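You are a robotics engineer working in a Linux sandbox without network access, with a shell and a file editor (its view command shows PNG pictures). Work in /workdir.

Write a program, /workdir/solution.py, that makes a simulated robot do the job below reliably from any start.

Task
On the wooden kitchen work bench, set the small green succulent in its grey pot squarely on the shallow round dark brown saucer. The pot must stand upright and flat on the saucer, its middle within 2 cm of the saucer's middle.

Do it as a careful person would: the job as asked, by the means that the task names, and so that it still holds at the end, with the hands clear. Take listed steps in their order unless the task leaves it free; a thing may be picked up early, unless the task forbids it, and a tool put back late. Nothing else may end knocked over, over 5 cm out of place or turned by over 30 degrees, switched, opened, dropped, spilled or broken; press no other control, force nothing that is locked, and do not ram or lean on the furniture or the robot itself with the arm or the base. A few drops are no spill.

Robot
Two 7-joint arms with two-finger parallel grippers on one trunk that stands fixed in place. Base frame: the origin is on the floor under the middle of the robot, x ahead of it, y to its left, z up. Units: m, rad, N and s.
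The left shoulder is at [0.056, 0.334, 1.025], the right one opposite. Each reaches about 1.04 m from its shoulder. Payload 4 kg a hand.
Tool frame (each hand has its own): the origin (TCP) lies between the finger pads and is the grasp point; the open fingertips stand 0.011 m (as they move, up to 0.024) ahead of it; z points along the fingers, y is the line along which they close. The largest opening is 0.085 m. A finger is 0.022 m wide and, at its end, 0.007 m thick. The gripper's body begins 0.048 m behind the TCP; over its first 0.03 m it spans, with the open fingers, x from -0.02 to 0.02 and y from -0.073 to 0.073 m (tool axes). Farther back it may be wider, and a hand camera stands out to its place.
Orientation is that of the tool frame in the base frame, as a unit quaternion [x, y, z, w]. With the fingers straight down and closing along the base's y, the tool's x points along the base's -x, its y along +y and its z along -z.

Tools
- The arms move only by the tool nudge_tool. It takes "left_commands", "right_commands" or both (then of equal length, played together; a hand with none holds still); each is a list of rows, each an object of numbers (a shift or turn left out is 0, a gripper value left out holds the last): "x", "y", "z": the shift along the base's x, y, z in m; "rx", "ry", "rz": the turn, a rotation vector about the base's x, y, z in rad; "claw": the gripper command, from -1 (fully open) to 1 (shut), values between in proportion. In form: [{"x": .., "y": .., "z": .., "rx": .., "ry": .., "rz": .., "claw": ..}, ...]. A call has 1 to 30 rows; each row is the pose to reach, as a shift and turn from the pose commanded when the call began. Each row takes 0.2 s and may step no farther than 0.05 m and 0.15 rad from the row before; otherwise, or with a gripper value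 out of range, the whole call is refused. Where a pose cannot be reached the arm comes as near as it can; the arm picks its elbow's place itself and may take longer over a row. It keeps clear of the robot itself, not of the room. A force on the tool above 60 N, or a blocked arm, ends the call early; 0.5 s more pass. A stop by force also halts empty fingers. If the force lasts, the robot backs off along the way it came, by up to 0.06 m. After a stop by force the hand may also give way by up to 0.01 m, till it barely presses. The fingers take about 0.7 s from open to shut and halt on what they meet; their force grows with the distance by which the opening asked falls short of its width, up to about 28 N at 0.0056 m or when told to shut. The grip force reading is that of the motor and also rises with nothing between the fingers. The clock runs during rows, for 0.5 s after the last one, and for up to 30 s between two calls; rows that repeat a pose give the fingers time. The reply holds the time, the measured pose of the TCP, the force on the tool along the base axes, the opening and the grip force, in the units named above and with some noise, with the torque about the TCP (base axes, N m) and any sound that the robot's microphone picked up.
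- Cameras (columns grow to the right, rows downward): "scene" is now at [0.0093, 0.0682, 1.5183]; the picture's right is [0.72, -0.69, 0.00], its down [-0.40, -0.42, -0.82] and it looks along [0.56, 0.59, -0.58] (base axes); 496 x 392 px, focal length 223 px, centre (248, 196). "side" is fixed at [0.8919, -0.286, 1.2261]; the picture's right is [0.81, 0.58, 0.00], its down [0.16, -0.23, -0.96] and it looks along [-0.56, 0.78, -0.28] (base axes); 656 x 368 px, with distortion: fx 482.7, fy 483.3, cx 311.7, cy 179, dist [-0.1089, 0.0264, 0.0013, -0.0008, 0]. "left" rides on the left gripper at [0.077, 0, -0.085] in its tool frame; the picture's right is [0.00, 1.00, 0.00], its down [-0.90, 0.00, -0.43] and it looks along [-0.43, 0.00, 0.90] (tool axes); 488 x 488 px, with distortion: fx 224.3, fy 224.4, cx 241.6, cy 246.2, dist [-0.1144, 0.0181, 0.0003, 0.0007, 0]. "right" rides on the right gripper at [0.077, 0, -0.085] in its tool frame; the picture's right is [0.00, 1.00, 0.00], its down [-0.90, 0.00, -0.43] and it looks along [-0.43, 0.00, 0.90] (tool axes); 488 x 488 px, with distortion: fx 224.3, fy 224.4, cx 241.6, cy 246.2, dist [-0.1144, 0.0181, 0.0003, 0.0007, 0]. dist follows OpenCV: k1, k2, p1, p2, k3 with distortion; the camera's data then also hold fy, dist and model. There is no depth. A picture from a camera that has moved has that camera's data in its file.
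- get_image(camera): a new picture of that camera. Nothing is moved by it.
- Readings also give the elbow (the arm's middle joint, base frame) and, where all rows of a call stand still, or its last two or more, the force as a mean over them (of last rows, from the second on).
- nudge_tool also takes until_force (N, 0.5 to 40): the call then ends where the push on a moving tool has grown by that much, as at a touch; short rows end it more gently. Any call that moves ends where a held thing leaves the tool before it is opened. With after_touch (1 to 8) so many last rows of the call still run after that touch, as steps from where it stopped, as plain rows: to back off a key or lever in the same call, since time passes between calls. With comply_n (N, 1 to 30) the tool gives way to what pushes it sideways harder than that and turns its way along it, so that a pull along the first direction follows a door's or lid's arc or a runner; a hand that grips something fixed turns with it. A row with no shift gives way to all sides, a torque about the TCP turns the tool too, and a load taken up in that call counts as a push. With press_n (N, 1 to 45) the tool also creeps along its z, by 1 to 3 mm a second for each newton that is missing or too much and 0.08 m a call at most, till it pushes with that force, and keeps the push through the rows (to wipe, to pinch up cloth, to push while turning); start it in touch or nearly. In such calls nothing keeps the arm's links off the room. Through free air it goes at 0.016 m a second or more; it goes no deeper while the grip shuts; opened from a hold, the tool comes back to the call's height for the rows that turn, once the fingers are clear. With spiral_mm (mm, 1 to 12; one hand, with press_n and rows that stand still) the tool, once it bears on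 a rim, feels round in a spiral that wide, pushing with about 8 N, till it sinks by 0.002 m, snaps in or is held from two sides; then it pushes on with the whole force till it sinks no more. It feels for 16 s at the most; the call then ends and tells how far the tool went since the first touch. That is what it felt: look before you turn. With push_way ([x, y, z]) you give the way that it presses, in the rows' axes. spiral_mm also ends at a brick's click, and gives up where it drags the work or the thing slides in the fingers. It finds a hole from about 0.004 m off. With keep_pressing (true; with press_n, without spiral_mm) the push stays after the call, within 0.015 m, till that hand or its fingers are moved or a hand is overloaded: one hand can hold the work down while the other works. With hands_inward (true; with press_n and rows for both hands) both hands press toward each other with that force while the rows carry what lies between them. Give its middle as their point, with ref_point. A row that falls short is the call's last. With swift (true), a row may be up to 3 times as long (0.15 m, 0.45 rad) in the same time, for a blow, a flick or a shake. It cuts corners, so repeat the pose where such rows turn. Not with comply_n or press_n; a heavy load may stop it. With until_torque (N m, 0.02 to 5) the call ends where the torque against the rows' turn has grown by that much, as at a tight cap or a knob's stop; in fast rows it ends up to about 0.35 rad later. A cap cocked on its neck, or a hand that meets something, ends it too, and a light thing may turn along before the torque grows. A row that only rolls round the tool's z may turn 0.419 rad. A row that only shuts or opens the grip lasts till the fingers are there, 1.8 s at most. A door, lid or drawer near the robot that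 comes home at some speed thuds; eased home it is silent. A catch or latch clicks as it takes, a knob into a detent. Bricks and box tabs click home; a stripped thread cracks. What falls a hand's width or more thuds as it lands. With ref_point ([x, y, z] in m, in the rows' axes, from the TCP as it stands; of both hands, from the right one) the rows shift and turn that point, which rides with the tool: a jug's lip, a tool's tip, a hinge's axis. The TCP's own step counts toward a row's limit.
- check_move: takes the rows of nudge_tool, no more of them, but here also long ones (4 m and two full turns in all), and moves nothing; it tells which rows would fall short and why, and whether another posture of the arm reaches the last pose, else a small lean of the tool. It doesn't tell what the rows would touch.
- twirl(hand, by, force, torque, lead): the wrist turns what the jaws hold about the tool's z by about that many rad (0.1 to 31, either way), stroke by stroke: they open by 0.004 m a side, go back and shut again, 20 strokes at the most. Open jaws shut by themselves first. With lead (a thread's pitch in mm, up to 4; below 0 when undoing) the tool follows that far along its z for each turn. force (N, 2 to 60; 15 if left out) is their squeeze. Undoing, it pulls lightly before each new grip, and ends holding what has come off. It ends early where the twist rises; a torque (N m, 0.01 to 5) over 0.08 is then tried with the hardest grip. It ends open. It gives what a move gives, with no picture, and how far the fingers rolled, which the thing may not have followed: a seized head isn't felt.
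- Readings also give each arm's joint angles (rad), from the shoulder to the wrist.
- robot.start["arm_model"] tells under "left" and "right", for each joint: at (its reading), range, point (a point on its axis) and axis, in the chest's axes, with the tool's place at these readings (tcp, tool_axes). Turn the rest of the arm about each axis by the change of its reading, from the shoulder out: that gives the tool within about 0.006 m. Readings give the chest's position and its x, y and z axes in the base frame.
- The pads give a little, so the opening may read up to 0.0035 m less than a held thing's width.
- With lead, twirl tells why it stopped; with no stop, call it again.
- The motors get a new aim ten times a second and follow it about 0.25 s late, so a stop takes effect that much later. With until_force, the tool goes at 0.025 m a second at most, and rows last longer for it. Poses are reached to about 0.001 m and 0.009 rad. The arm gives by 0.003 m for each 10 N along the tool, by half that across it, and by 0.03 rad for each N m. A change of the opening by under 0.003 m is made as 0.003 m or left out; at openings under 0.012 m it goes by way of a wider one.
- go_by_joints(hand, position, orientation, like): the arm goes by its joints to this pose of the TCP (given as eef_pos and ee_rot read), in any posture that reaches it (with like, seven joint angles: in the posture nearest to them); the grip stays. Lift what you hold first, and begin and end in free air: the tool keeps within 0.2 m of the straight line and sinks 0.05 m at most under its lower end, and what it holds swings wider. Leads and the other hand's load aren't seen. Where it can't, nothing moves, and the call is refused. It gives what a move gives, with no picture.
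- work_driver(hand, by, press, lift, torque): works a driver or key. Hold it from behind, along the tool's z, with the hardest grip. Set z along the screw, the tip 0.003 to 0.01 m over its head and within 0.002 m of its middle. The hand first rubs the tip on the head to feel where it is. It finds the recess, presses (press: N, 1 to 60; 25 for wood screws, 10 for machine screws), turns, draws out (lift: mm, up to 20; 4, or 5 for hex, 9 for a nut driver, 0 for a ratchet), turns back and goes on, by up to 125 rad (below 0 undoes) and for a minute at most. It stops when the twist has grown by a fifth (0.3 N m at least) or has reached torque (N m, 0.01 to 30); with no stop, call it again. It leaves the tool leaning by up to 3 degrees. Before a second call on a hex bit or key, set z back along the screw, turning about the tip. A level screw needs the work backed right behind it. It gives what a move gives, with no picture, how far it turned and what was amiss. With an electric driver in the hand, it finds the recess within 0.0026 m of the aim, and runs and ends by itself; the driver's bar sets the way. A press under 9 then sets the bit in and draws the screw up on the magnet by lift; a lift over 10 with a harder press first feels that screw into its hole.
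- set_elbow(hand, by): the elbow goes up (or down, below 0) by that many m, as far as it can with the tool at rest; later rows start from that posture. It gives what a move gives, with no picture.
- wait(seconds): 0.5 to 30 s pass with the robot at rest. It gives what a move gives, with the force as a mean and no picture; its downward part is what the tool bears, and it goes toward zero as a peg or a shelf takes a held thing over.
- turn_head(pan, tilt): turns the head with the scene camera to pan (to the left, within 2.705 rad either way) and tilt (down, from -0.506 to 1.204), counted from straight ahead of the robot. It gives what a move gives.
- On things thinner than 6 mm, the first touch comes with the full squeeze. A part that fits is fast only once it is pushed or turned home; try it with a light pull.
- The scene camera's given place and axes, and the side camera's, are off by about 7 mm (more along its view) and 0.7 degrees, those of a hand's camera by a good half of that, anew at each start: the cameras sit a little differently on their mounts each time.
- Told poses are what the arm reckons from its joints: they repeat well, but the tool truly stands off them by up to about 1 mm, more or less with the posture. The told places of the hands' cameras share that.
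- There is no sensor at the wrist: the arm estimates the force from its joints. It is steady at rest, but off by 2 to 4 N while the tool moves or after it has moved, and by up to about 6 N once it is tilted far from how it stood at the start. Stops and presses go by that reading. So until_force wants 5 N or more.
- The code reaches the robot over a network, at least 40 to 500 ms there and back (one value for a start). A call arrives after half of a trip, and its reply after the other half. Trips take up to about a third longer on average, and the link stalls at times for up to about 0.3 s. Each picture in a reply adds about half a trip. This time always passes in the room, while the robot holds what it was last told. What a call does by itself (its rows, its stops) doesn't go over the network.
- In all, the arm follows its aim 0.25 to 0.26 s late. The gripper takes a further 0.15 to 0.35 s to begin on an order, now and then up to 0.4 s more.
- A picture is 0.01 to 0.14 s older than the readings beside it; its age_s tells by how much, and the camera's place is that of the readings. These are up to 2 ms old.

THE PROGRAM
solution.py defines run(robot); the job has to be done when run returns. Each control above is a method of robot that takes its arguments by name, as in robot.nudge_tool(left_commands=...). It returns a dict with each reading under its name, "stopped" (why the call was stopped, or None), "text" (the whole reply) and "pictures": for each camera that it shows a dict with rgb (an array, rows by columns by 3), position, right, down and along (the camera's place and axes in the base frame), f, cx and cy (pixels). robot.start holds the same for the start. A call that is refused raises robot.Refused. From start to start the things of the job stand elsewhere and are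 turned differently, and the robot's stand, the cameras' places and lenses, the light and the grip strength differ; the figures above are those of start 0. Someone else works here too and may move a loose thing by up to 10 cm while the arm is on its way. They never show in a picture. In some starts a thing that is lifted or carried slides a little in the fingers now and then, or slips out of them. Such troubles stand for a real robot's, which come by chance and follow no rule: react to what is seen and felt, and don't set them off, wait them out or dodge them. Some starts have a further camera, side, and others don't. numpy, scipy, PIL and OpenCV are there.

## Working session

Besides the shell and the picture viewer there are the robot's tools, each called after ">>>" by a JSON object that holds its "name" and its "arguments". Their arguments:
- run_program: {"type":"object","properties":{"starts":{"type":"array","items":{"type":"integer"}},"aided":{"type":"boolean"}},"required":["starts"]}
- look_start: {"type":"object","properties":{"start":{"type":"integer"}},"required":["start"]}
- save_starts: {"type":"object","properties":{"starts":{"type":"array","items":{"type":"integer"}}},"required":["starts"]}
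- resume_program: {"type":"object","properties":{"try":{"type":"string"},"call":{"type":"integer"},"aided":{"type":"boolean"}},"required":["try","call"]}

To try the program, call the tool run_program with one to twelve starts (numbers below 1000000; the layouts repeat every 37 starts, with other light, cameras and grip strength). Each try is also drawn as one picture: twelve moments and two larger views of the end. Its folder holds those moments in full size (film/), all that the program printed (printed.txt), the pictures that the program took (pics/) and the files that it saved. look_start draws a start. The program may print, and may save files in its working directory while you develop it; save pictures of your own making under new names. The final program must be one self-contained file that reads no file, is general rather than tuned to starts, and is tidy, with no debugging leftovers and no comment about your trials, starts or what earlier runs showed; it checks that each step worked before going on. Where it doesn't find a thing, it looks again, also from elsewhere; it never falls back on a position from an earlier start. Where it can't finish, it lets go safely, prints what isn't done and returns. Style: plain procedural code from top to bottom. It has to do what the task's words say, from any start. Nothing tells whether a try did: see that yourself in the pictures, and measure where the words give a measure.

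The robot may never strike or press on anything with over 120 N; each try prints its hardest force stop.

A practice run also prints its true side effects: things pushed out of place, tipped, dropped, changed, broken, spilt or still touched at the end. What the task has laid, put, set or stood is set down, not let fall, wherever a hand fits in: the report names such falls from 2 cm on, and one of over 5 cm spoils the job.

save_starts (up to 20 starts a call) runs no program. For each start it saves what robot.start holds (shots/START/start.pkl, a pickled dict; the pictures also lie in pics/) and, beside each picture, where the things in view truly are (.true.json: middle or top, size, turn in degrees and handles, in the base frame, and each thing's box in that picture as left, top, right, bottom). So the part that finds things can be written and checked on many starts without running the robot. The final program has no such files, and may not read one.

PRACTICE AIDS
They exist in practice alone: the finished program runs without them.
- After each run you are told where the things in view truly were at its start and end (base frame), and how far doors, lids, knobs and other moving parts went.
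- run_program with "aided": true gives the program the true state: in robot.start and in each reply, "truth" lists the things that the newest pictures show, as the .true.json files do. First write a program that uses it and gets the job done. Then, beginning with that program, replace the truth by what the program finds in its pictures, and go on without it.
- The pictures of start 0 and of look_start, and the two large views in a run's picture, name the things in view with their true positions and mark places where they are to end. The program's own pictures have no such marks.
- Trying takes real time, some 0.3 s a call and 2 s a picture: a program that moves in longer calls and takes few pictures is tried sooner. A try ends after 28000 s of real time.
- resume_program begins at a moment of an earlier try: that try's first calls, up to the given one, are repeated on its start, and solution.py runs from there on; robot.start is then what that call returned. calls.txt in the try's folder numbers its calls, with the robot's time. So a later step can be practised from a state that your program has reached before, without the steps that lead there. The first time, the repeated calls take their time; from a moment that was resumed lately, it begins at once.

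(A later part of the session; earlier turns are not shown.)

```bash
cd /workdir && cat dev/build.sh && wc -l dev/src.py && sed -n 1,400p dev/src.py
```

```text
#!/bin/sh
cd /workdir
if [ "$1" = final ]; then cp dev/src.py solution.py; else cat dev/src.py dev/wrap.py $1 > solution.py; fi
python3 -c "import ast,sys; ast.parse(open('/workdir/solution.py').read())" && wc -l solution.py
777 dev/src.py
"""Set the succulent on the saucer.

One hand takes the pot from the side, carries it low over the bench and lowers it into the saucer. The head
camera finds both things roughly; the hand camera measures them by their outlines and checks the result.
"""
import cv2
import numpy as np
from numpy.linalg import norm
from scipy.spatial.transform import Rotation as Rot

UP = np.array([0.0, 0.0, 1.0])
LEVEL = np.array([1.0, 1.0, 0.0])
BENCH = 0.85

# The things: the pot wall's radius by height; height and radius of its mouth and of the saucer's rim.
POT_WALL = np.poly1d([4.85, -3.73, 0.3268, 0.0336])
POT_MOUTH = (0.0640, 0.0380)
SAUCER_RIM = (0.0164, 0.0545)
SAUCER_FLOOR = 0.0055
APART = 0.105  # from middle to middle: the pot is clear of the saucer

# How far the pot's place and rotation may be from a guess, on the bench and on the saucer.
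STANDING = (0.01, 0.01, 5e-4, 1e-3, 1e-3, 1e-6)
LEANING = (0.01, 0.01, 0.003, 0.07, 0.07, 1e-6)

# The robot. The hand camera's mount and one half of the open gripper are in the tool frame.
SIDES = {'left': 1, 'right': -1}
SHOULDERS = {hand: np.array([0.056, 0.334 * side, 1.025]) for hand, side in SIDES.items()}
WRIST_TO_TCP = 0.31
WRIST_REACH = (0.335, 0.705)
LOADED_REACH = 0.94  # level from the shoulder; much farther out the arm may not bear the pot
MOUNT_PLACE = np.array([0.0765, 0.0, -0.084])
MOUNT_AXES = Rot.from_euler('YZ', [-25.5, 90], degrees=True).as_matrix()
GRIPPER_EDGES = 1e-3 * np.array([
    [[9.5, -42.6, 11.7], [-9.5, -42.6, 11.5]], [[-10.9, -42.6, 8.0], [-11.1, -42.6, -23.0]],
    [[10.4, -47.6, 9.3], [10.1, -42.0, 9.0]], [[16.9, -27.9, -68.2], [17.1, -38.5, -55.7]],
    [[-11.2, -61.1, -42.1], [-11.4, -58.3, -64.4]], [[12.2, -72.5, -46.1], [12.0, -73.5, -39.0]],
    [[9.7, -14.7, -47.5], [9.8, -8.4, -47.6]], [[9.8, -7.4, -47.7], [10.0, -0.9, -49.6]],
    [[6.9, -55.7, -20.4], [6.9, -55.8, -1.2]], [[7.1, -66.3, -32.6], [7.0, -61.6, -30.8]]])
GRIPPER_BORDER = 1e-3 * np.array([
    [10, -16, -48], [8, -17, -49], [8, -24, -54], [17, -29, -46], [-11, -41, -26], [-11, -41, 11], [11, -41, 10],
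    [11, -50, 10], [7, -56, -21], [12, -69, -32], [12, -74, -46], [12, -74, -80], [12, -30, -85]])

# The moves. A station is the TCP's distance behind a thing's axis and its height over the thing's foot.
PITCH = np.radians(25)
FLAT_PITCH = np.radians(13)  # reaches a little farther
LOOKOUT = (0.12, 0.24)
APPROACH = (LOOKOUT, (0.12, 0.15), (0.11, 0.11), (0.09, 0.075), (0.065, 0.05))
GRIP = (0.006, 0.037)
HELD_GAP = (0.076, 0.0845)
CARRY_HEIGHT = 0.027
PEEK = 0.010  # held this far beyond the saucer's middle, the pot lets the rim show
HEAD_POSES = ((0.2, 0.75), (0.7, 0.7), (-0.3, 0.7), (0.2, 0.45))
ATTEMPTS = 20


# ---------------------------------------------------------------- cameras

def unit(v):
    return v / norm(v, axis=-1, keepdims=True)


def heading(yaw):
    return np.stack([np.cos(yaw), np.sin(yaw), 0 * yaw], -1)


def bearing(v):
    return np.arctan2(v[1], v[0])


def distance(a, b):
    """The level distance between two places."""
    return norm(a[:2] - b[:2])


def lattice(reach, step, depth=0.0):
    across = np.arange(-reach, reach + 1e-6, step)
    return np.stack(np.meshgrid(across, across, np.arange(-depth, depth + 1e-6, step)), -1).reshape(-1, 3)


def make_view(picture):
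    """A picture's colours and its told camera. Tones are log brightness, green over red and blue over red."""
    colour = cv2.GaussianBlur(picture['rgb'].astype(np.float32), (0, 0), 0.7)
    red, green, blue = np.log(colour + 12).transpose(2, 0, 1)
    return {'place': np.array(picture['position']),
            'axes': np.stack([picture['right'], picture['down'], picture['along']], 1),
            'focal': np.array([picture['f'], picture.get('fy', picture['f'])]),
            'centre': np.array([picture['cx'], picture['cy']]),
            'dist': picture.get('dist', np.zeros(5)),
            'colour': colour,
            'tones': np.dstack([(red + green + blue) / 3, green - red, blue - red]),
            'hidden': np.zeros(red.shape, np.float32)}


def project(view, points):
    local = (points - view['place']) @ view['axes']
    depth = np.maximum(local[..., 2], 1e-3)
    x, y = np.clip(local[..., 0] / depth, -9, 9), np.clip(local[..., 1] / depth, -9, 9)
    k1, k2, p1, p2, k3 = view['dist']
    r2 = x * x + y * y
    gain = 1 + r2 * (k1 + r2 * (k2 + r2 * k3))
    bent = [x * gain + 2 * p1 * x * y + p2 * (r2 + 2 * x * x), y * gain + 2 * p2 * x * y + p1 * (r2 + 2 * y * y)]
    return view['centre'] + view['focal'] * np.stack(bent, -1)


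def sample(image, pixels):
    """The picture's values at a table of pixels; NaN outside it."""
    return cv2.remap(image, pixels.astype(np.float32), None, cv2.INTER_LINEAR, borderValue=(np.nan,) * 4)


def placed(pose, points):
    """Points of a thing whose pose is a place and a rotation vector."""
    return points @ Rot.from_rotvec(pose[3:6]).as_matrix().T + pose[:3]


def upright(place):
    return np.r_[place, 0, 0, 0]


# ---------------------------------------------------------------- rough search by colour

def ramp(value, low, high):
    """0 at low, 1 at high, and 0 where nothing is seen."""
    return np.nan_to_num(np.clip((value - low) / (high - low), 0, 1))


def tones_at(view, points):
    pixels = project(view, points)
    tones = sample(view['tones'], pixels)
    tones[sample(view['hidden'], pixels) > 0.5] = np.nan
    return tones


def leafy(tones):
    return ramp(tones[..., 1], 0.08, 0.22) * ramp(tones[..., 1] - tones[..., 2], 0.0, 0.08)


def woody(tones):
    return ramp(tones[..., 2], -0.12, -0.25) * ramp(tones[..., 1], 0.1, 0.03) * ramp(tones[..., 1], -0.6, -0.45)


def pot_likeness(view, places):
    """How much the pot seems to stand at each place: green on top, grey below, wood on both sides."""
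    ahead = unit((places - view['place']) * LEVEL)
    aside = np.cross(UP, ahead)

    def probe(*offsets):
        return np.array([tones_at(view, places + a * ahead + s * aside + h * UP) for a, s, h in offsets])

    plant = probe((0, 0, 0.098), (0, 0, 0.085), (-0.015, 0, 0.083), (0, -0.026, 0.08), (0, 0.026, 0.08),
                  (0.01, -0.014, 0.09), (0.01, 0.014, 0.09))
    wall = probe((-0.04, 0, 0.035), (-0.041, 0, 0.05), (-0.035, -0.02, 0.045), (-0.035, 0.02, 0.045))
    around = probe(*[(0, s, h) for s in (-0.056, 0.056) for h in (0.03, 0.055, 0.085)])
    grey = ramp(wall[..., 2] - np.fmin.reduce(around[..., 2]), 0.1, 0.35) * (1 - leafy(wall))
    bare = np.maximum(woody(around), 0.6 * (1 - leafy(around)))
    return leafy(plant).mean(0) * (0.4 + 0.6 * grey.mean(0)) * bare.mean(0) ** 2


def saucer_likeness(view, places):
    """How much the saucer seems to lie at each place: a dark red-brown disc with wood all round."""
    agree, seen = 0, 0
    for way in heading(np.radians(np.arange(0, 360, 22.5))):
        outer = tones_at(view, places + 0.072 * way + SAUCER_RIM[0] * UP)
        for radius, height in ((0.045, 0.014), (0.022, 0.008)):
            darker, redder, _ = np.moveaxis(outer - tones_at(view, places + radius * way + height * UP), -1, 0)
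            agree = agree + woody(outer) * ramp(darker, 0.1, 0.4) * ramp(redder, 0.04, 0.14) * ramp(redder, 0.9, 0.7)
            seen = seen + np.isfinite(darker)
    return agree / (np.maximum(seen, 12) + 1)


def search(view, likeness, centre, reach, step, allowed=None):
    """The likeliest place on the bench within reach of centre, and how likely it is."""
    places = np.r_[centre[:2], BENCH] + lattice(reach, step)
    places = places.reshape(int(np.sqrt(len(places))), -1, 3)
    score = cv2.GaussianBlur(likeness(view, places), (0, 0), 0.8)
    if allowed:
        score *= allowed(places)
    best = np.unravel_index(np.argmax(score), score.shape)
    return places[best], score[best]


# ---------------------------------------------------------------- fine measure by outline

def rings(height, radius, angle):
    """Points on level circles about the z axis, and their clockwise tangents."""
    height, radius, angle = np.broadcast_arrays(height, radius, angle)
    return radius[..., None] * heading(angle) + height[..., None] * UP, np.cross(heading(angle), UP)


def saucer_outline(eye):
    return rings(*SAUCER_RIM, np.radians(np.arange(0, 360, 1.5)))


def pot_outline(eye):
    """The pot's flanks, the front of its foot and the front of its mouth as seen from eye."""
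    height = np.linspace(0.001, 0.061, 28)
    radius = POT_WALL(height)
    cosine = (radius + POT_WALL.deriv()(height) * (eye[2] - height)) / norm(eye[:2])
    seen = cosine < max(0.99, cosine.min() + 1e-6)
    height, radius, half = height[seen], radius[seen], np.arccos(np.clip(cosine[seen], -1, 1))
    facing = bearing(eye)
    parts = [rings(height, radius, facing - half), rings(height, radius, facing + half),
             rings(height[0], radius[0], facing + half[0] * np.linspace(-0.9, 0.9, 12)),
             rings(*POT_MOUTH, facing + np.radians(np.arange(-90, 91, 5)))]
    return np.concatenate([p for p, _ in parts]), np.concatenate([t for _, t in parts])


def gripper_outline(eye):
    """Straight edges of the open gripper, about the hand camera's nominal place."""
    run = GRIPPER_EDGES[:, 1:] - GRIPPER_EDGES[:, :1]
    points = (GRIPPER_EDGES[:, :1] + np.linspace(0, 1, 8)[:, None] * run).reshape(-1, 3)
    tangents = np.repeat(unit(run[:, 0]), 8, 0)
    mirror = np.array([1, -1, 1])
    return np.r_[points, points * mirror] - MOUNT_PLACE, np.r_[tangents, -tangents * mirror]


def edge_strength(view, pixels, normals, inside):
    """The step across an outline at each pixel; NaN where it is hidden.

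    inside is 'any', 'dark' or 'red'. The step out of red is taken in hue alone, so that shadows don't count.
    """
    image = view['tones' if inside == 'red' else 'colour']
    step = sample(image, pixels + 0.75 * normals) - sample(image, pixels - 0.75 * normals)
    strength = 250 * np.maximum(step[..., 1], 0) if inside == 'red' else norm(step, axis=-1)
    if inside == 'dark':
        strength *= step[..., 0] > 0
    return np.where(sample(view['hidden'], pixels) < 0.5, strength, np.nan)


def fit_outline(view, outline, inside, guess, spread, shifts):
    """Lay an outline on the picture's edges.

    guess is a pose, spread its uncertainty, and shifts are the offsets from it to try first.
    Gives the pose, the number of outline points that lie on an edge and the number in sight.
    """
    def laid(pose):
        points, tangents = outline(Rot.from_rotvec(-pose[3:6]).apply(view['place'] - pose[:3]))
        pixels = project(view, placed(pose, points))
        run = unit(project(view, placed(pose, points + 1e-4 * tangents)) - pixels + 1e-9)
        return points, pixels, np.stack([run[:, 1], -run[:, 0]], 1)

    guess, spread = np.r_[guess, 0], np.r_[spread, 0.3]  # the last value is the edges' common offset in pixels
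    points, _, normals = laid(guess)
    tried = project(view, placed(guess, points) + shifts[:, None])
    near = [edge_strength(view, tried + s * normals, normals, inside) for s in (-1.2, 0, 1.2)]
    score = np.nansum(np.sqrt(np.minimum(np.mean(near, 0), 60)), 1) - norm(shifts / spread[:3], axis=1)
    pose = guess + np.r_[shifts[np.argmax(score)], 0, 0, 0, 0]

    for reach in (4, 3, 2, 2):
        points, pixels, normals = laid(pose)
        steps = np.arange(-reach - 1, reach + 1.01, 0.25)
        strength = edge_strength(view, pixels[:, None] + steps[:, None] * normals[:, None], normals[:, None], inside)
        in_sight = np.isfinite(strength[:, np.abs(steps) <= 2]).all(1)
        strength = np.nan_to_num(strength)
        peak = np.argmax(strength * np.exp(-0.5 * (steps / reach) ** 2), 1)
        top = strength[np.arange(len(peak)), peak]
        mass = np.maximum(strength - 0.6 * top[:, None], 0) * (np.abs(steps - steps[peak, None]) < 1.6)
        offset = mass @ steps / (mass.sum(1) + 1e-9)
        found = in_sight & (top > 8) & (top > 1.3 * strength[:, [0, -1]].min(1))
        edge = (pixels + offset[:, None] * normals)[found]

        def misses(pose):
            return ((project(view, placed(pose, points[found])) - edge) * normals[found]).sum(1) + pose[6]

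        for _ in range(4):
            miss = misses(pose)
            slope = np.stack([(misses(pose + 1e-4 * d) - miss) / 1e-4 for d in np.diag(spread)], 1)
            weight = 4 / (1 + (miss / (0.25 * reach)) ** 2)
            pose = pose - spread * np.linalg.solve(slope.T @ (weight[:, None] * slope) + np.eye(7),
                                                   slope.T @ (weight * miss) + (pose - guess) / spread)
    return pose[:6], int((np.abs(misses(pose)) < 0.8).sum()), int(in_sight.sum())


def calibrate(picture):
    """The hand camera's true mount, from the open gripper's outline."""
    view = dict(make_view(picture), place=np.zeros(3), axes=MOUNT_AXES)
    pose, hits, _ = fit_outline(view, gripper_outline, 'dark', np.zeros(6), [0.004] * 3 + [0.006] * 3,
                                lattice(0.0105, 0.0015, 0.0105))
    back = Rot.from_rotvec(-pose[3:]).as_matrix()
    return {'place': MOUNT_PLACE - back @ pose[:3], 'axes': back @ MOUNT_AXES, 'hits': hits}


def without_leaves(view):
    tones = view['tones']
    leaves = (tones[..., 1] > 0.17) & (tones[..., 1] > tones[..., 2] + 0.05)
    return dict(view, hidden=np.maximum(view['hidden'], cv2.dilate(leaves.astype(np.float32), np.ones((3, 3)))))


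def pot_mask(view, pot):
    """Where the pot and its plant show in the picture."""
    height = np.array([0.0, 0.02, 0.04, 0.064, 0.085, 0.105])[:, None]
    radius = np.array([0.035, 0.040, 0.042, 0.043, 0.046, 0.022])[:, None]
    points = placed(pot, rings(height, radius, np.radians(np.arange(0, 360, 10)))[0].reshape(-1, 3))
    points = points[(points - view['place']) @ view['axes'][:, 2] > 0.01]
    mask = np.zeros_like(view['hidden'])
    if len(points):
        cv2.fillConvexPoly(mask, cv2.convexHull(np.round(project(view, points)).astype(np.int32)), 1.0)
    return mask


def without_pot(view, pot):
    return dict(view, hidden=np.maximum(view['hidden'], pot_mask(view, pot)))


def measure_pot(view, near, saucer):
    """The pose of the standing pot's foot, or None. On the saucer it is raised and may lean."""
    place, score = search(view, pot_likeness, near, 0.16, 0.004)
    view = without_leaves(view)
    on_bench = fit_outline(view, pot_outline, 'any', upright(place), STANDING, lattice(0.024, 0.0015))
    fits = [on_bench] if distance(on_bench[0], saucer) > APART - 0.02 else []
    if min(distance(place, saucer), distance(on_bench[0], saucer)) < APART:
        outward = heading(bearing(place - saucer))
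        for height, lean in ((SAUCER_FLOOR, 0), (0.011, -0.15), (0.018, 0), (0.006, 0.15), (0.011, 0.3)):
            guess = np.r_[place + height * UP - 0.05 * lean * outward, lean * np.cross(UP, outward)]
            fits.append(fit_outline(view, pot_outline, 'any', guess, LEANING, lattice(0.021, 0.0015)))
    pose, hits, in_sight = max(fits, key=lambda fit: fit[1] + 8 * (fit is on_bench))
    return pose if score + hits / max(in_sight, 45) > 1.1 else None


def fit_saucer(view, place, inside, spread):
    pose, hits, in_sight = fit_outline(view, saucer_outline, inside, upright(place),
                                       [spread, spread, 5e-4, 1e-3, 1e-3, 1e-6], lattice(0.012, 0.001))
    return np.r_[pose[:2], BENCH], hits, in_sight


def measure_saucer(view, near, pot):
    """The saucer's place, where a good part of its rim shows, or None."""
    view = without_pot(view, pot)
    place, hits, in_sight = fit_saucer(view, near, 'red', 0.01)
    if hits < max(50, 0.7 * in_sight):
        place, score = search(view, saucer_likeness, near, 0.132, 0.004)
        place, hits, in_sight = fit_saucer(view, place, 'red', 0.01) if score > 0.5 else (None, 0, 0)
    return place if hits >= max(50, 0.7 * in_sight) else None


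def glimpse_saucer(view, near, pot):
    """The saucer's place from the bits of rim that show beside the pot held over it; None if they are missing."""
    place, hits, in_sight = fit_saucer(without_pot(view, pot), near, 'dark', 0.002)
    if in_sight < 8:
        return near
    return place if hits >= 0.7 * in_sight else None


def plant_patch(view, pot):
    """The area and the middle of the green that shows where the held plant should be, in pixels."""
    moments = cv2.moments(leafy(view['tones']) * cv2.dilate(pot_mask(view, pot), np.ones((21, 21))))
    area = moments['m00'] + 1
    return area, np.array([moments['m10'], moments['m01']]) / area


# ---------------------------------------------------------------- moving

def grip_axes(yaw, pitch):
    """The tool's axes: fingers pitched down along yaw, closing level, the camera on top."""
    along = np.cos(pitch) * heading(yaw) - np.sin(pitch) * UP
    across = np.cross(heading(yaw), UP)
    return np.stack([np.cross(across, along), across, along], -1)


def station(place, yaw, offset):
    return place[..., :3] - offset[0] * heading(yaw) + offset[1] * UP


def wrist_offset(hand, tcp, yaw, pitch):
    """From the shoulder to the wrist."""
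    return tcp - WRIST_TO_TCP * grip_axes(yaw, pitch)[..., 2] - SHOULDERS[hand]


def rows(poses):
    return [dict(zip(('x', 'y', 'z', 'rx', 'ry', 'rz'), pose)) for pose in poses.tolist()]


def note(job, reply):
    """Keep the working hand's readings."""
    job['tcp'] = np.array(reply[job['hand'] + '_eef_pos'])
    job['axes'] = Rot.from_quat(reply[job['hand'] + '_ee_rot']).as_matrix()
    job['gap'] = reply[job['hand'] + '_finger_gap']
    job['stopped'] = reply['stopped']


def ease(job, shift, turn, step, **guard):
    """Shift and turn the tool with a soft start and end, by about step a row."""
    count = int(np.clip(max(norm(shift) / step, norm(turn) / 0.05) + 1, 2, 29))
    shares = np.r_[0.5 - 0.5 * np.cos(np.linspace(0, np.pi, count + 1)[1:]), 1]
    commands = {job['hand'] + '_commands': rows(np.outer(shares, np.r_[shift, turn]))}
    note(job, job['robot'].nudge_tool(**commands, **guard))


def move(job, place, step, yaw=None, **guard):
    """Take the tool straight to place; True if it got there."""
    job['yaw'] = job['yaw'] if yaw is None else yaw
    turn = Rot.from_matrix(grip_axes(job['yaw'], job['pitch']) @ job['axes'].T).as_rotvec()
    ease(job, place - job['tcp'], turn, step, **guard)
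    if job['stopped']:
        return False
    if norm(place - job['tcp']) < 0.005:
        return True
    ease(job, job['tcp'] - place, np.zeros(3), step)  # take back the rest, or the arm would spring on once it is free
    return False
```

```bash
cd /workdir && sed -n 400,800p dev/src.py
```

```text
def claw(job, value):
    note(job, job['robot'].nudge_tool(**{job['hand'] + '_commands': [{'claw': value}]}))


def park(job):
    """Swing both arms out to the sides, clear of the head's view and of each other."""
    shares, paths = np.linspace(0, 1, 61), {}
    for hand, side in SIDES.items():
        out = np.array(job['robot'].start[hand + '_eef_pos']) - SHOULDERS[hand]
        swing = shares * (side * np.radians(80) - bearing(out))
        radius = np.interp(shares, [0, 0.5], [norm(out[:2]), 0.37])
        height = np.interp(shares, [0, 0.33], [out[2], 0.155])
        places = radius[:, None] * heading(bearing(out) + swing) + np.outer(height, UP)
        paths[hand + '_commands'] = np.c_[places, np.outer(swing, UP)]
    for done in (0, 30):
        commands = {key: rows(path[done + 1:done + 31] - path[done]) for key, path in paths.items()}
        job['parked'] = job['robot'].nudge_tool(**commands)
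        if job['parked']['stopped']:
            break


def go_by_joints(job, hand, position, orientation, like):
    try:
        return job['robot'].go_by_joints(hand=hand, position=list(position), orientation=list(orientation), like=like)
    except job['robot'].Refused as refusal:
        print(f'The {hand} arm cannot go there: {refusal}')
        return None


def rise(job):
    """Take the empty hand up and back from whatever it is near."""
    climb = BENCH + LOOKOUT[1] - job['tcp'][2]
    if climb > 0.01:
        move(job, job['tcp'] + climb * (UP - 0.25 * heading(job['yaw'])), 0.02)


def stow(job):
    """Take the working hand back to where it was parked."""
    hand = job['hand']
    if hand:
        rise(job)
        go_by_joints(job, hand, *[job['parked'][hand + key] for key in ('_eef_pos', '_ee_rot', '_joint angles')])
        job['hand'] = None


def travel(job, hand, place, yaw, pitch=PITCH):
    """Bring an empty hand to a place high over the bench; True if it is there."""
    if hand == job['hand']:
        rise(job)
        job['pitch'] = pitch
        if move(job, place, 0.025, yaw):
            return True
    else:
        stow(job)
    elbow_up = [-SIDES[hand] * bearing(wrist_offset(hand, place, yaw, pitch)), 0.5, 0, 1.7, 0, -0.5, 0]
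    reply = go_by_joints(job, hand, place, Rot.from_matrix(grip_axes(yaw, pitch)).as_quat(), elbow_up)
    if reply:
        job.update(hand=hand, yaw=yaw, pitch=pitch)
        note(job, reply)
    return bool(reply) and norm(place - job['tcp']) < 0.02


def look(job):
    """A view from the working hand, with its camera truly placed and the gripper masked."""
    hand = job['hand']
    picture = job['robot'].get_image(camera=hand)['pictures'][hand]
    if job['gap'] > HELD_GAP[1] and job['mounts'][hand]['hits'] < 135:
        job['mounts'][hand] = max(job['mounts'][hand], calibrate(picture), key=lambda mount: mount['hits'])
    view = make_view(picture)
    job['axes'] = axes = view['axes'] @ MOUNT_AXES.T
    job['tcp'] = tcp = view['place'] - axes @ MOUNT_PLACE
    view.update(place=tcp + axes @ job['mounts'][hand]['place'], axes=axes @ job['mounts'][hand]['axes'])
    border = np.r_[GRIPPER_BORDER[::-1], GRIPPER_BORDER * [1, -1, 1]]
    border = np.linspace(border, np.roll(border, -1, 0), 6, axis=1).reshape(-1, 3)
    cv2.fillPoly(view['hidden'], [np.round(project(view, tcp + border @ axes.T)).astype(np.int32)], 1.0)
    view['hidden'] = cv2.dilate(view['hidden'], np.ones((5, 5)))
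    return view


# ---------------------------------------------------------------- planning

def choose_yaws(hand, pitch, start, end, first=None):
    """The hand's yaws at start and at end that keep the wrist in easy reach, and by how much they fail to."""
    yaws = np.radians(np.arange(-90, 91, 3.0))
    at_start, at_end = np.meshgrid(yaws if first is None else [first], yaws)
    strain = 0
    for share in np.linspace(0, 1, 5):
        yaw, place = at_start + share * (at_end - at_start), start[:3] + share * (end[:3] - start[:3])
        for offset in (LOOKOUT, APPROACH[2], APPROACH[-1], GRIP):
            reach = norm(wrist_offset(hand, station(place, yaw, offset), yaw, pitch), axis=-1)
            strain = np.maximum(strain, np.abs(reach - np.clip(reach, *WRIST_REACH)))
    cost = 100 * strain + 0.3 * np.abs(at_end - at_start)
    for yaw, place in ((at_start, start), (at_end, end)):
        cost = cost + np.abs(yaw - bearing(place[:3] - SHOULDERS[hand])) + 0.6 * np.abs(yaw) + 0.2 * SIDES[hand] * yaw
    best = np.unravel_index(np.argmin(cost), cost.shape)
    return at_start[best], at_end[best], strain[best]


def choose_hand(job, start, end):
    """The hand for the way from start to end, its pitch and its yaws, or None. The hand at work is preferred."""
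    choices = []
    for hand in SIDES:
        at_start, at_end = [max(0, distance(place, SHOULDERS[hand]) - LOADED_REACH) for place in (start, end)]
        for pitch in (PITCH, FLAT_PITCH):
            first, last, strain = choose_yaws(hand, pitch, start, end)
            cost = strain + at_start + 3 * at_end + 0.01 * (hand != job['hand']) + 0.012 * (pitch != PITCH)
            if strain < 0.035:
                choices.append((cost, hand, pitch, first, last))
    return min(choices)[1:] if choices else None


# ---------------------------------------------------------------- the steps of the job

def survey_views(job):
    """Views of the whole bench: from the head, then from a hand held high."""
    stow(job)
    for pan, tilt in HEAD_POSES:
        job['robot'].turn_head(pan=pan, tilt=tilt)
        yield make_view(job['robot'].get_image(camera='scene')['pictures']['scene'])
    for yaw in np.radians([35, 0, -35]):
        if travel(job, 'left', SHOULDERS['left'] + 0.55 * heading(yaw) + 0.175 * UP, yaw):
            yield look(job)


def survey(job):
    """Find roughly whichever thing has no known place; True if both have one then."""
    wanted = {'pot': (pot_likeness, 0.65), 'saucer': (saucer_likeness, 0.78)}
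    best = {name: (None, 0.35) for name in wanted if job[name] is None}

    def allowed(places):
        reach = np.min([norm((places - shoulder) * LEVEL, axis=-1) for shoulder in SHOULDERS.values()], 0)
        failures = sum(norm(places - place, axis=-1) < 0.06 for place in job['ruled_out'])
        return (places[..., 0] > 0.25) * (reach < 1.08) * 0.8 ** failures

    for view in survey_views(job):
        for name in best:
            found = search(view, wanted[name][0], np.array([0.65, 0.0]), 1.2, 0.008, allowed)
            best[name] = max(best[name], found, key=lambda pair: pair[1])
        if all(score > wanted[name][1] for name, (_, score) in best.items()):
            break
    for name, (place, _) in best.items():
        job[name] = upright(place) if name == 'pot' and place is not None else place
    return job['pot'] is not None and job['saucer'] is not None


def rule_out(job, name):
    print(f'The {name} is not where it was thought to be; looking again.')
    job['ruled_out'].append(np.r_[job[name][:2], BENCH])
    job[name] = None


def examine_saucer(job):
    """Measure the saucer from above; True if it is there."""
    choice = choose_hand(job, job['pot'], job['saucer']) or choose_hand(job, job['saucer'], job['saucer'])
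    for higher in (0.0, 0.06) if choice else ():
        hand, _, _, yaw = choice
        if travel(job, hand, station(job['saucer'], yaw, LOOKOUT) + higher * UP, yaw):
            view = look(job)
            pot = measure_pot(view, job['pot'], job['saucer'])
            saucer = measure_saucer(view, job['saucer'], job['pot'] if pot is None else pot)
            if saucer is not None:
                job.update(saucer=saucer, saucer_measured=True)
                return True
    return False


def approach(job):
    """Come down to just before the pot, measuring it at each station; True if the hand stands there."""
    stage = misses = 0
    for _ in range(20):
        place = np.r_[job['pot'][:2], BENCH]
        if stage == 0:
            choice = choose_hand(job, place, job['saucer']) or choose_hand(job, place, place)
            if not choice or misses == 2:
                break
            hand, pitch, yaw, _ = choice
            arrived = travel(job, hand, station(place, yaw, LOOKOUT) + 0.06 * misses * UP, yaw, pitch)
        else:
            guard = {'until_force': 10} if APPROACH[stage][1] < 0.1 else {}
            arrived = move(job, station(place, job['yaw'], APPROACH[stage]), 0.012, **guard)
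        pot = measure_pot(look(job), place, job['saucer']) if arrived else None
        if pot is None:
            stage, misses = 0, misses + (stage == 0)
            continue
        job['pot'] = pot
        if distance(pot, place) > (0.03 if stage else 0.06):
            stage = 0
        elif stage < len(APPROACH) - 1:
            stage += 1
        elif distance(pot, place) < 0.004:
            return True
    rule_out(job, 'pot')
    return False


def take_pot(job):
    """Slide the fingers round the pot and shut them; True if they hold it."""
    pot, ahead = job['pot'].copy(), heading(job['yaw'])
    grip = placed(pot, GRIP[1] * UP) - GRIP[0] * ahead
    if move(job, grip, 0.005, until_force=12):
        claw(job, 1)
    if not HELD_GAP[0] < job['gap'] < HELD_GAP[1]:
        print('The fingers did not get hold of the pot.')
        return False
    view = look(job)
    pot[:3] += (job['tcp'] - grip) * LEVEL
    fit, hits, _ = fit_outline(without_leaves(view), pot_outline, 'any', pot, [0.005, 0.005, 5e-4, 1e-3, 1e-3, 1e-6],
                               np.outer(np.arange(-0.006, 0.012, 0.0005), ahead))
    if hits >= 25:
        pot[:3] += (fit[:3] - pot[:3]) @ ahead * ahead
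    back = Rot.from_matrix(job['axes']).inv()
    job['hold'] = {'foot': back.apply(pot[:3] - job['tcp']), 'turn': back * Rot.from_rotvec(pot[3:]),
                   'plant': plant_patch(view, pot), 'sink': 0.0}
    return True


def held_pot(job):
    """The pot's pose, if it sits in the fingers as it was taken."""
    turn = Rot.from_matrix(job['axes'])
    return np.r_[job['tcp'] + turn.apply(job['hold']['foot']), (turn * job['hold']['turn']).as_rotvec()]


def carry_to(job, place, height, step, yaw=None, **guard):
    """Move the held pot's foot to that height over a place on the bench."""
    return move(job, job['tcp'] + np.r_[place[:2], BENCH + height] - held_pot(job)[:3], step, yaw, **guard)


def holds_fast(job, view):
    """Whether the plant shows as it did when it was taken. If it looks smaller, note how far it has sunk."""
    (area, middle), (first_area, first_middle) = plant_patch(view, held_pot(job)), job['hold']['plant']
    if abs(area / first_area - 1) < 0.07 and norm(middle - first_middle) < 10 and job['gap'] > HELD_GAP[0]:
        return True
    print('The pot has slid in the fingers.')
    job['hold']['sink'] = max(0.0, 0.07 * (1 - area / first_area))
    return False


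def lift(job):
    """Lift the pot; True if it rose. Where the stretched arm can't bear it, slide it toward the saucer first."""
    for _ in range(4):
        if carry_to(job, held_pot(job), CARRY_HEIGHT, 0.005):
            return True
        print('The arm does not lift the pot here.')
        way = (job['saucer'] - held_pot(job)[:3]) * LEVEL
        if norm(way) < APART + 0.005:
            break
        carry_to(job, held_pot(job)[:3] + min(norm(way) - APART, 0.06) * unit(way), 0.003, 0.005)
    return False


def carry(job):
    """Carry the pot low, a short leg at a time, till it hangs over the saucer's middle; True if it does."""
    going = lift(job)
    for _ in range(24):
        view = look(job)
        pot = held_pot(job)
        if not (holds_fast(job, view) and going) or norm(pot[3:5]) > np.radians(6):
            return False
        beyond = PEEK * heading(job['yaw'])
        if distance(pot, job['saucer'] + beyond) < 0.004:
            saucer = glimpse_saucer(view, job['saucer'], pot)
            if saucer is None and job['doubts'] < 2:
                print('The saucer does not show under the pot.')
                job.update(saucer_measured=False, doubts=job['doubts'] + 1)
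                return False
            job['saucer'] = job['saucer'] if saucer is None else saucer
            if distance(pot, job['saucer'] + beyond) < 0.004:
                return carry_to(job, job['saucer'], CARRY_HEIGHT, 0.004)
        elif distance(pot, job['saucer']) < 0.2:
            saucer = measure_saucer(view, job['saucer'], pot)
            job['saucer'] = job['saucer'] if saucer is None else saucer
        way, yaw = distance(pot, job['saucer']), job['yaw']
        if way > 0.02:
            _, yaw, _ = choose_yaws(job['hand'], job['pitch'], np.r_[pot[:2], BENCH], job['saucer'], yaw)
        rest = job['saucer'] + PEEK * heading(yaw) - pot[:3]
        share = min(1, np.clip(way - APART, 0.037, 0.1) / norm(rest[:2]))
        going = carry_to(job, pot[:3] + share * rest, CARRY_HEIGHT, 0.008, job['yaw'] + share * (yaw - job['yaw']))
    return False


def lower(job):
    """Lower the pot till it bears on something; the height of its foot then."""
    carry_to(job, held_pot(job), -0.005, 0.002, until_force=6)
    return held_pot(job)[2] - BENCH


def seat(job):
    """Lower the pot into the saucer; True if it came down as far as it should."""
    height = lower(job)
    if height > SAUCER_FLOOR + 0.007 and not holds_fast(job, look(job)):
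        height -= job['hold']['sink']
    if height > SAUCER_FLOOR + 0.007:
        print('The pot touched too early.')
        job['saucer_measured'] = False
        return False
    return True


def put_aside(job):
    """Stand the pot down on something flat, to be taken anew: in the saucer's middle or well clear of it."""
    pot = held_pot(job)
    way, holding = distance(pot, job['saucer']), job['gap'] > HELD_GAP[0] - 0.01
    if holding and way < APART:
        home = (job['home'] - job['saucer']) * LEVEL
        out = 0 if job['saucer_measured'] and way < 0.025 else min(norm(home), 0.2)
        height = max(CARRY_HEIGHT, pot[2] - BENCH + 0.005)  # a pot that has sunk in the fingers is only just lifted
        carry_to(job, pot, height, 0.005)
        carry_to(job, job['saucer'] + out * unit(home), height, 0.007)
    if holding:
        lower(job)
    if way < APART and job['hold']['sink'] > 0.005:
        job['saucer_measured'] = False


def let_go(job):
    """Open the fingers and draw them back, level."""
    job.update(pot=upright(np.r_[(job['tcp'] + GRIP[0] * heading(job['yaw']))[:2], BENCH]), hold=None)
    claw(job, -1)
    move(job, job['tcp'] - 0.06 * heading(job['yaw']), 0.006)


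def inspect(job):
    """Measure both things from just before them; True if the pot stands flat in the saucer's middle."""
    view = look(job)
    pot = measure_pot(view, job['pot'], job['saucer'])
    saucer = None if pot is None else measure_saucer(view, job['saucer'], pot)
    if saucer is None:
        job['saucer_measured'] = False
        return False
    job.update(pot=pot, saucer=saucer)
    offset, lean = distance(pot, saucer), np.degrees(norm(pot[3:5]))
    print(f"The pot stands {1000 * offset:.1f} mm from the saucer's middle and leans by {lean:.1f} degrees.")
    return offset < 0.006 and lean < 2.2


def do_job(job):
    """Gives None when the job is done, else what is amiss."""
    park(job)
    for _ in range(ATTEMPTS):
        if job['pot'] is None or job['saucer'] is None:
            job['saucer_measured'] &= job['saucer'] is not None
            if not survey(job):
                return 'the pot was not found' if job['pot'] is None else 'the saucer was not found'
        in_the_way = job['home'] is not None and distance(job['pot'], job['saucer']) < APART
        if not (job['saucer_measured'] or examine_saucer(job) or in_the_way):
            rule_out(job, 'saucer')
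            continue
        if not approach(job):
            continue
        if job['home'] is None:
            job['home'] = job['pot'][:3]
        if distance(job['pot'], job['saucer']) < 0.02 and inspect(job):
            return None
        delivered = take_pot(job) and job['saucer_measured'] and carry(job) and seat(job)
        if job['hold'] and not delivered:
            put_aside(job)
        let_go(job)
        if delivered and inspect(job):
            return None
    return 'the pot does not stand flat in the middle of the saucer'


def run(robot):
    nominal = {'place': MOUNT_PLACE, 'axes': MOUNT_AXES, 'hits': 90}
    job = {'robot': robot, 'hand': None, 'hold': None, 'mounts': dict.fromkeys(SIDES, nominal), 'pot': None,
           'saucer': None, 'home': None, 'saucer_measured': False, 'doubts': 0, 'ruled_out': []}
    try:
        amiss = do_job(job)
    except robot.Refused as refusal:
        amiss = f'a move was refused ({refusal})'
    if job['hold']:
        put_aside(job)
        let_go(job)
    if job['hand']:
        rise(job)
    print(f'Not done: {amiss}.' if amiss else 'Done: the pot stands flat in the middle of the saucer.')
```

```bash
cd /workdir && dev/build.sh && cat dev/wrap.py | head -80 && awk 'length > 120' dev/src.py | wc -l && python3 -m pyflakes dev/src.py; ls runs | tail -20
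```

```text
840 solution.py


# ======================= development wrapper (not part of the final program) =======================
import pickle as _pk, time as _time, traceback as _tb
_LOG=[]; _S={'pot':None,'dish':None,'t':0,'depth':0,'pic':-1,'job':None}; _LINES=[]
def _f(x,k=1000,n=1): return 'None' if x is None else str(np.round(k*np.asarray(x,float),n).tolist())
def _say(*a): _LINES.append(f"{_S['t']:6.1f} "+'  '*_S['depth']+' '.join(map(str,a)))
class _Proxy:
    def __init__(s,r): s._r=r; s.start=r.start; s.Refused=r.Refused
    def __getattr__(s,name):
        def call(**kw):
            if _HOOK: kw=_HOOK(name,kw) or kw
            r=getattr(s._r,name)(**kw); _S['t']=r.get('clock',_S['t'])
            if name=='get_image':
                T={t['name']:t for t in r.get('truth',[])}
                for k,n in(('pot','succulent'),('dish','small dish')):
                    if n in T: _S[k]=T[n]
                _S['pic']=len(_LOG); j=_S['job']; p=T.get('succulent'); d=T.get('small dish')
                _LOG.append(dict(cam=kw['camera'],pic=r['pictures'][kw['camera']],pot=p,dish=d,lastpot=_S['pot'],lastdish=_S['dish'],t=_S['t'],stack=list(_STACK),shut=bool(j and j.get('gap',1)<0.0845)))
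                _say('PIC',_S['pic'],kw['camera'],'pot',p and (p['centre'],p['tilt'],p['foot_top_z'][0]),'dish',d and (d['centre'],d['tilt']))
            else:
                h=kw.get('hand') or ('right' if 'right_commands' in kw and 'left_commands' not in kw else 'left')
                if name!='turn_head': _say(name,len(kw.get(h+'_commands',[])),h[0],_f(r[h+'_eef_pos'],1,4),'F',r[h+'_ft_force'],'gap',r[h+'_finger_gap'],('STOP '+r['stopped'][:90]) if r['stopped'] else '','SHORT' if 'out of reach' in r['text'] else '',('q '+_f(r[h+'_joint angles'],1,2)) if name=='go_by_joints' or len(kw.get(h+'_commands',[]))==1 else '', 'SOUND' if 'thud' in r['text'] or 'microphone' in r['text'] else '')
            return r
        return call
_STACK=[]; _HOOK=None
def _tp():
    p=_S['pot']; return None if p is None else np.r_[p['centre'][:2],p['foot_top_z'][0]]
def _td():
    d=_S['dish']; return None if d is None else np.r_[d['centre'][:2],0.85]
def _err(x,t): return _f(x) if x is None or t is None else 'err '+_f(x[:3]-t)
def _wrap(name,show=None,head=False):
    f=globals()[name]
    def g(*a,**k):
        if a and isinstance(a[0],dict) and 'robot' in a[0]: _S['job']=a[0]
        if head: _say('>',name)
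        _S['depth']+=head; _STACK.append(name)
        try: r=f(*a,**k)
        finally: _S['depth']-=head; _STACK.pop()
        if show: _say(name,show(r,*a))
        elif head and r is not None: _say('<',name,r)
        return r
    globals()[name]=g
for _n in 'park stow survey examine_saucer approach take_pot lift carry seat lower put_aside let_go inspect'.split(): _wrap(_n,head=True)
_wrap('calibrate',lambda r,*a:(_f(r['place']),r['hits']))
_wrap('search',lambda r,v,l,*a:(l.__name__[:3],_err(r[0],_tp() if l is pot_likeness else _td()),round(float(r[1]),2)))
_wrap('fit_outline',lambda r,v,o,ins,*a:(o.__name__[:3],ins,_err(r[0],{'pot':_tp(),'sau':_td(),'gri':None}[o.__name__[:3]]) if o is not gripper_outline else '',_f(r[0][3:5],57.3) if o is pot_outline else '',r[1],r[2]))
_wrap('measure_pot',lambda r,*a:(_err(r,_tp()),r is not None and _f(r[3:5],57.3)))
_wrap('measure_saucer',lambda r,*a:_err(r,_td()))
_wrap('glimpse_saucer',lambda r,*a:_err(r,_td()))
def _hf(r,j,v):
    (a,m),(a0,m0)=plant_patch(v,held_pot(j)),j['hold']['plant']
    return r,'area',round(a/a0,2),'mid',_f(m-m0,1),'held',_err(held_pot(j),_tp())
_wrap('holds_fast',_hf)
_wrap('choose_hand',lambda r,*a:r and (r[0],_f(r[1:],57.3,0)))
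_run=run
def run(robot):
    t0=_time.process_time()
    try: _run(_Proxy(robot))
    except Exception: print(_tb.format_exc()[-1200:])
    p,d=_S['pot'],_S['dish']
    print('t',_S['t'],'cpu',round(_time.process_time()-t0),'pics',len(_LOG))
    open('trace.txt','w').write('\n'.join(_LINES)+'\n'); _pk.dump(_LOG,open('log.pkl','wb'))
0
012_start8
012_start9
013_start7
014_start7
015_start7
016_start7
017_start1
017_start12
017_start13
017_start15
017_start16
017_start4
017_start5
017_start7
018_start0
018_start16
018_start4
018_start5
018_start7
018_start9
python3.13: No module named pyflakes
```

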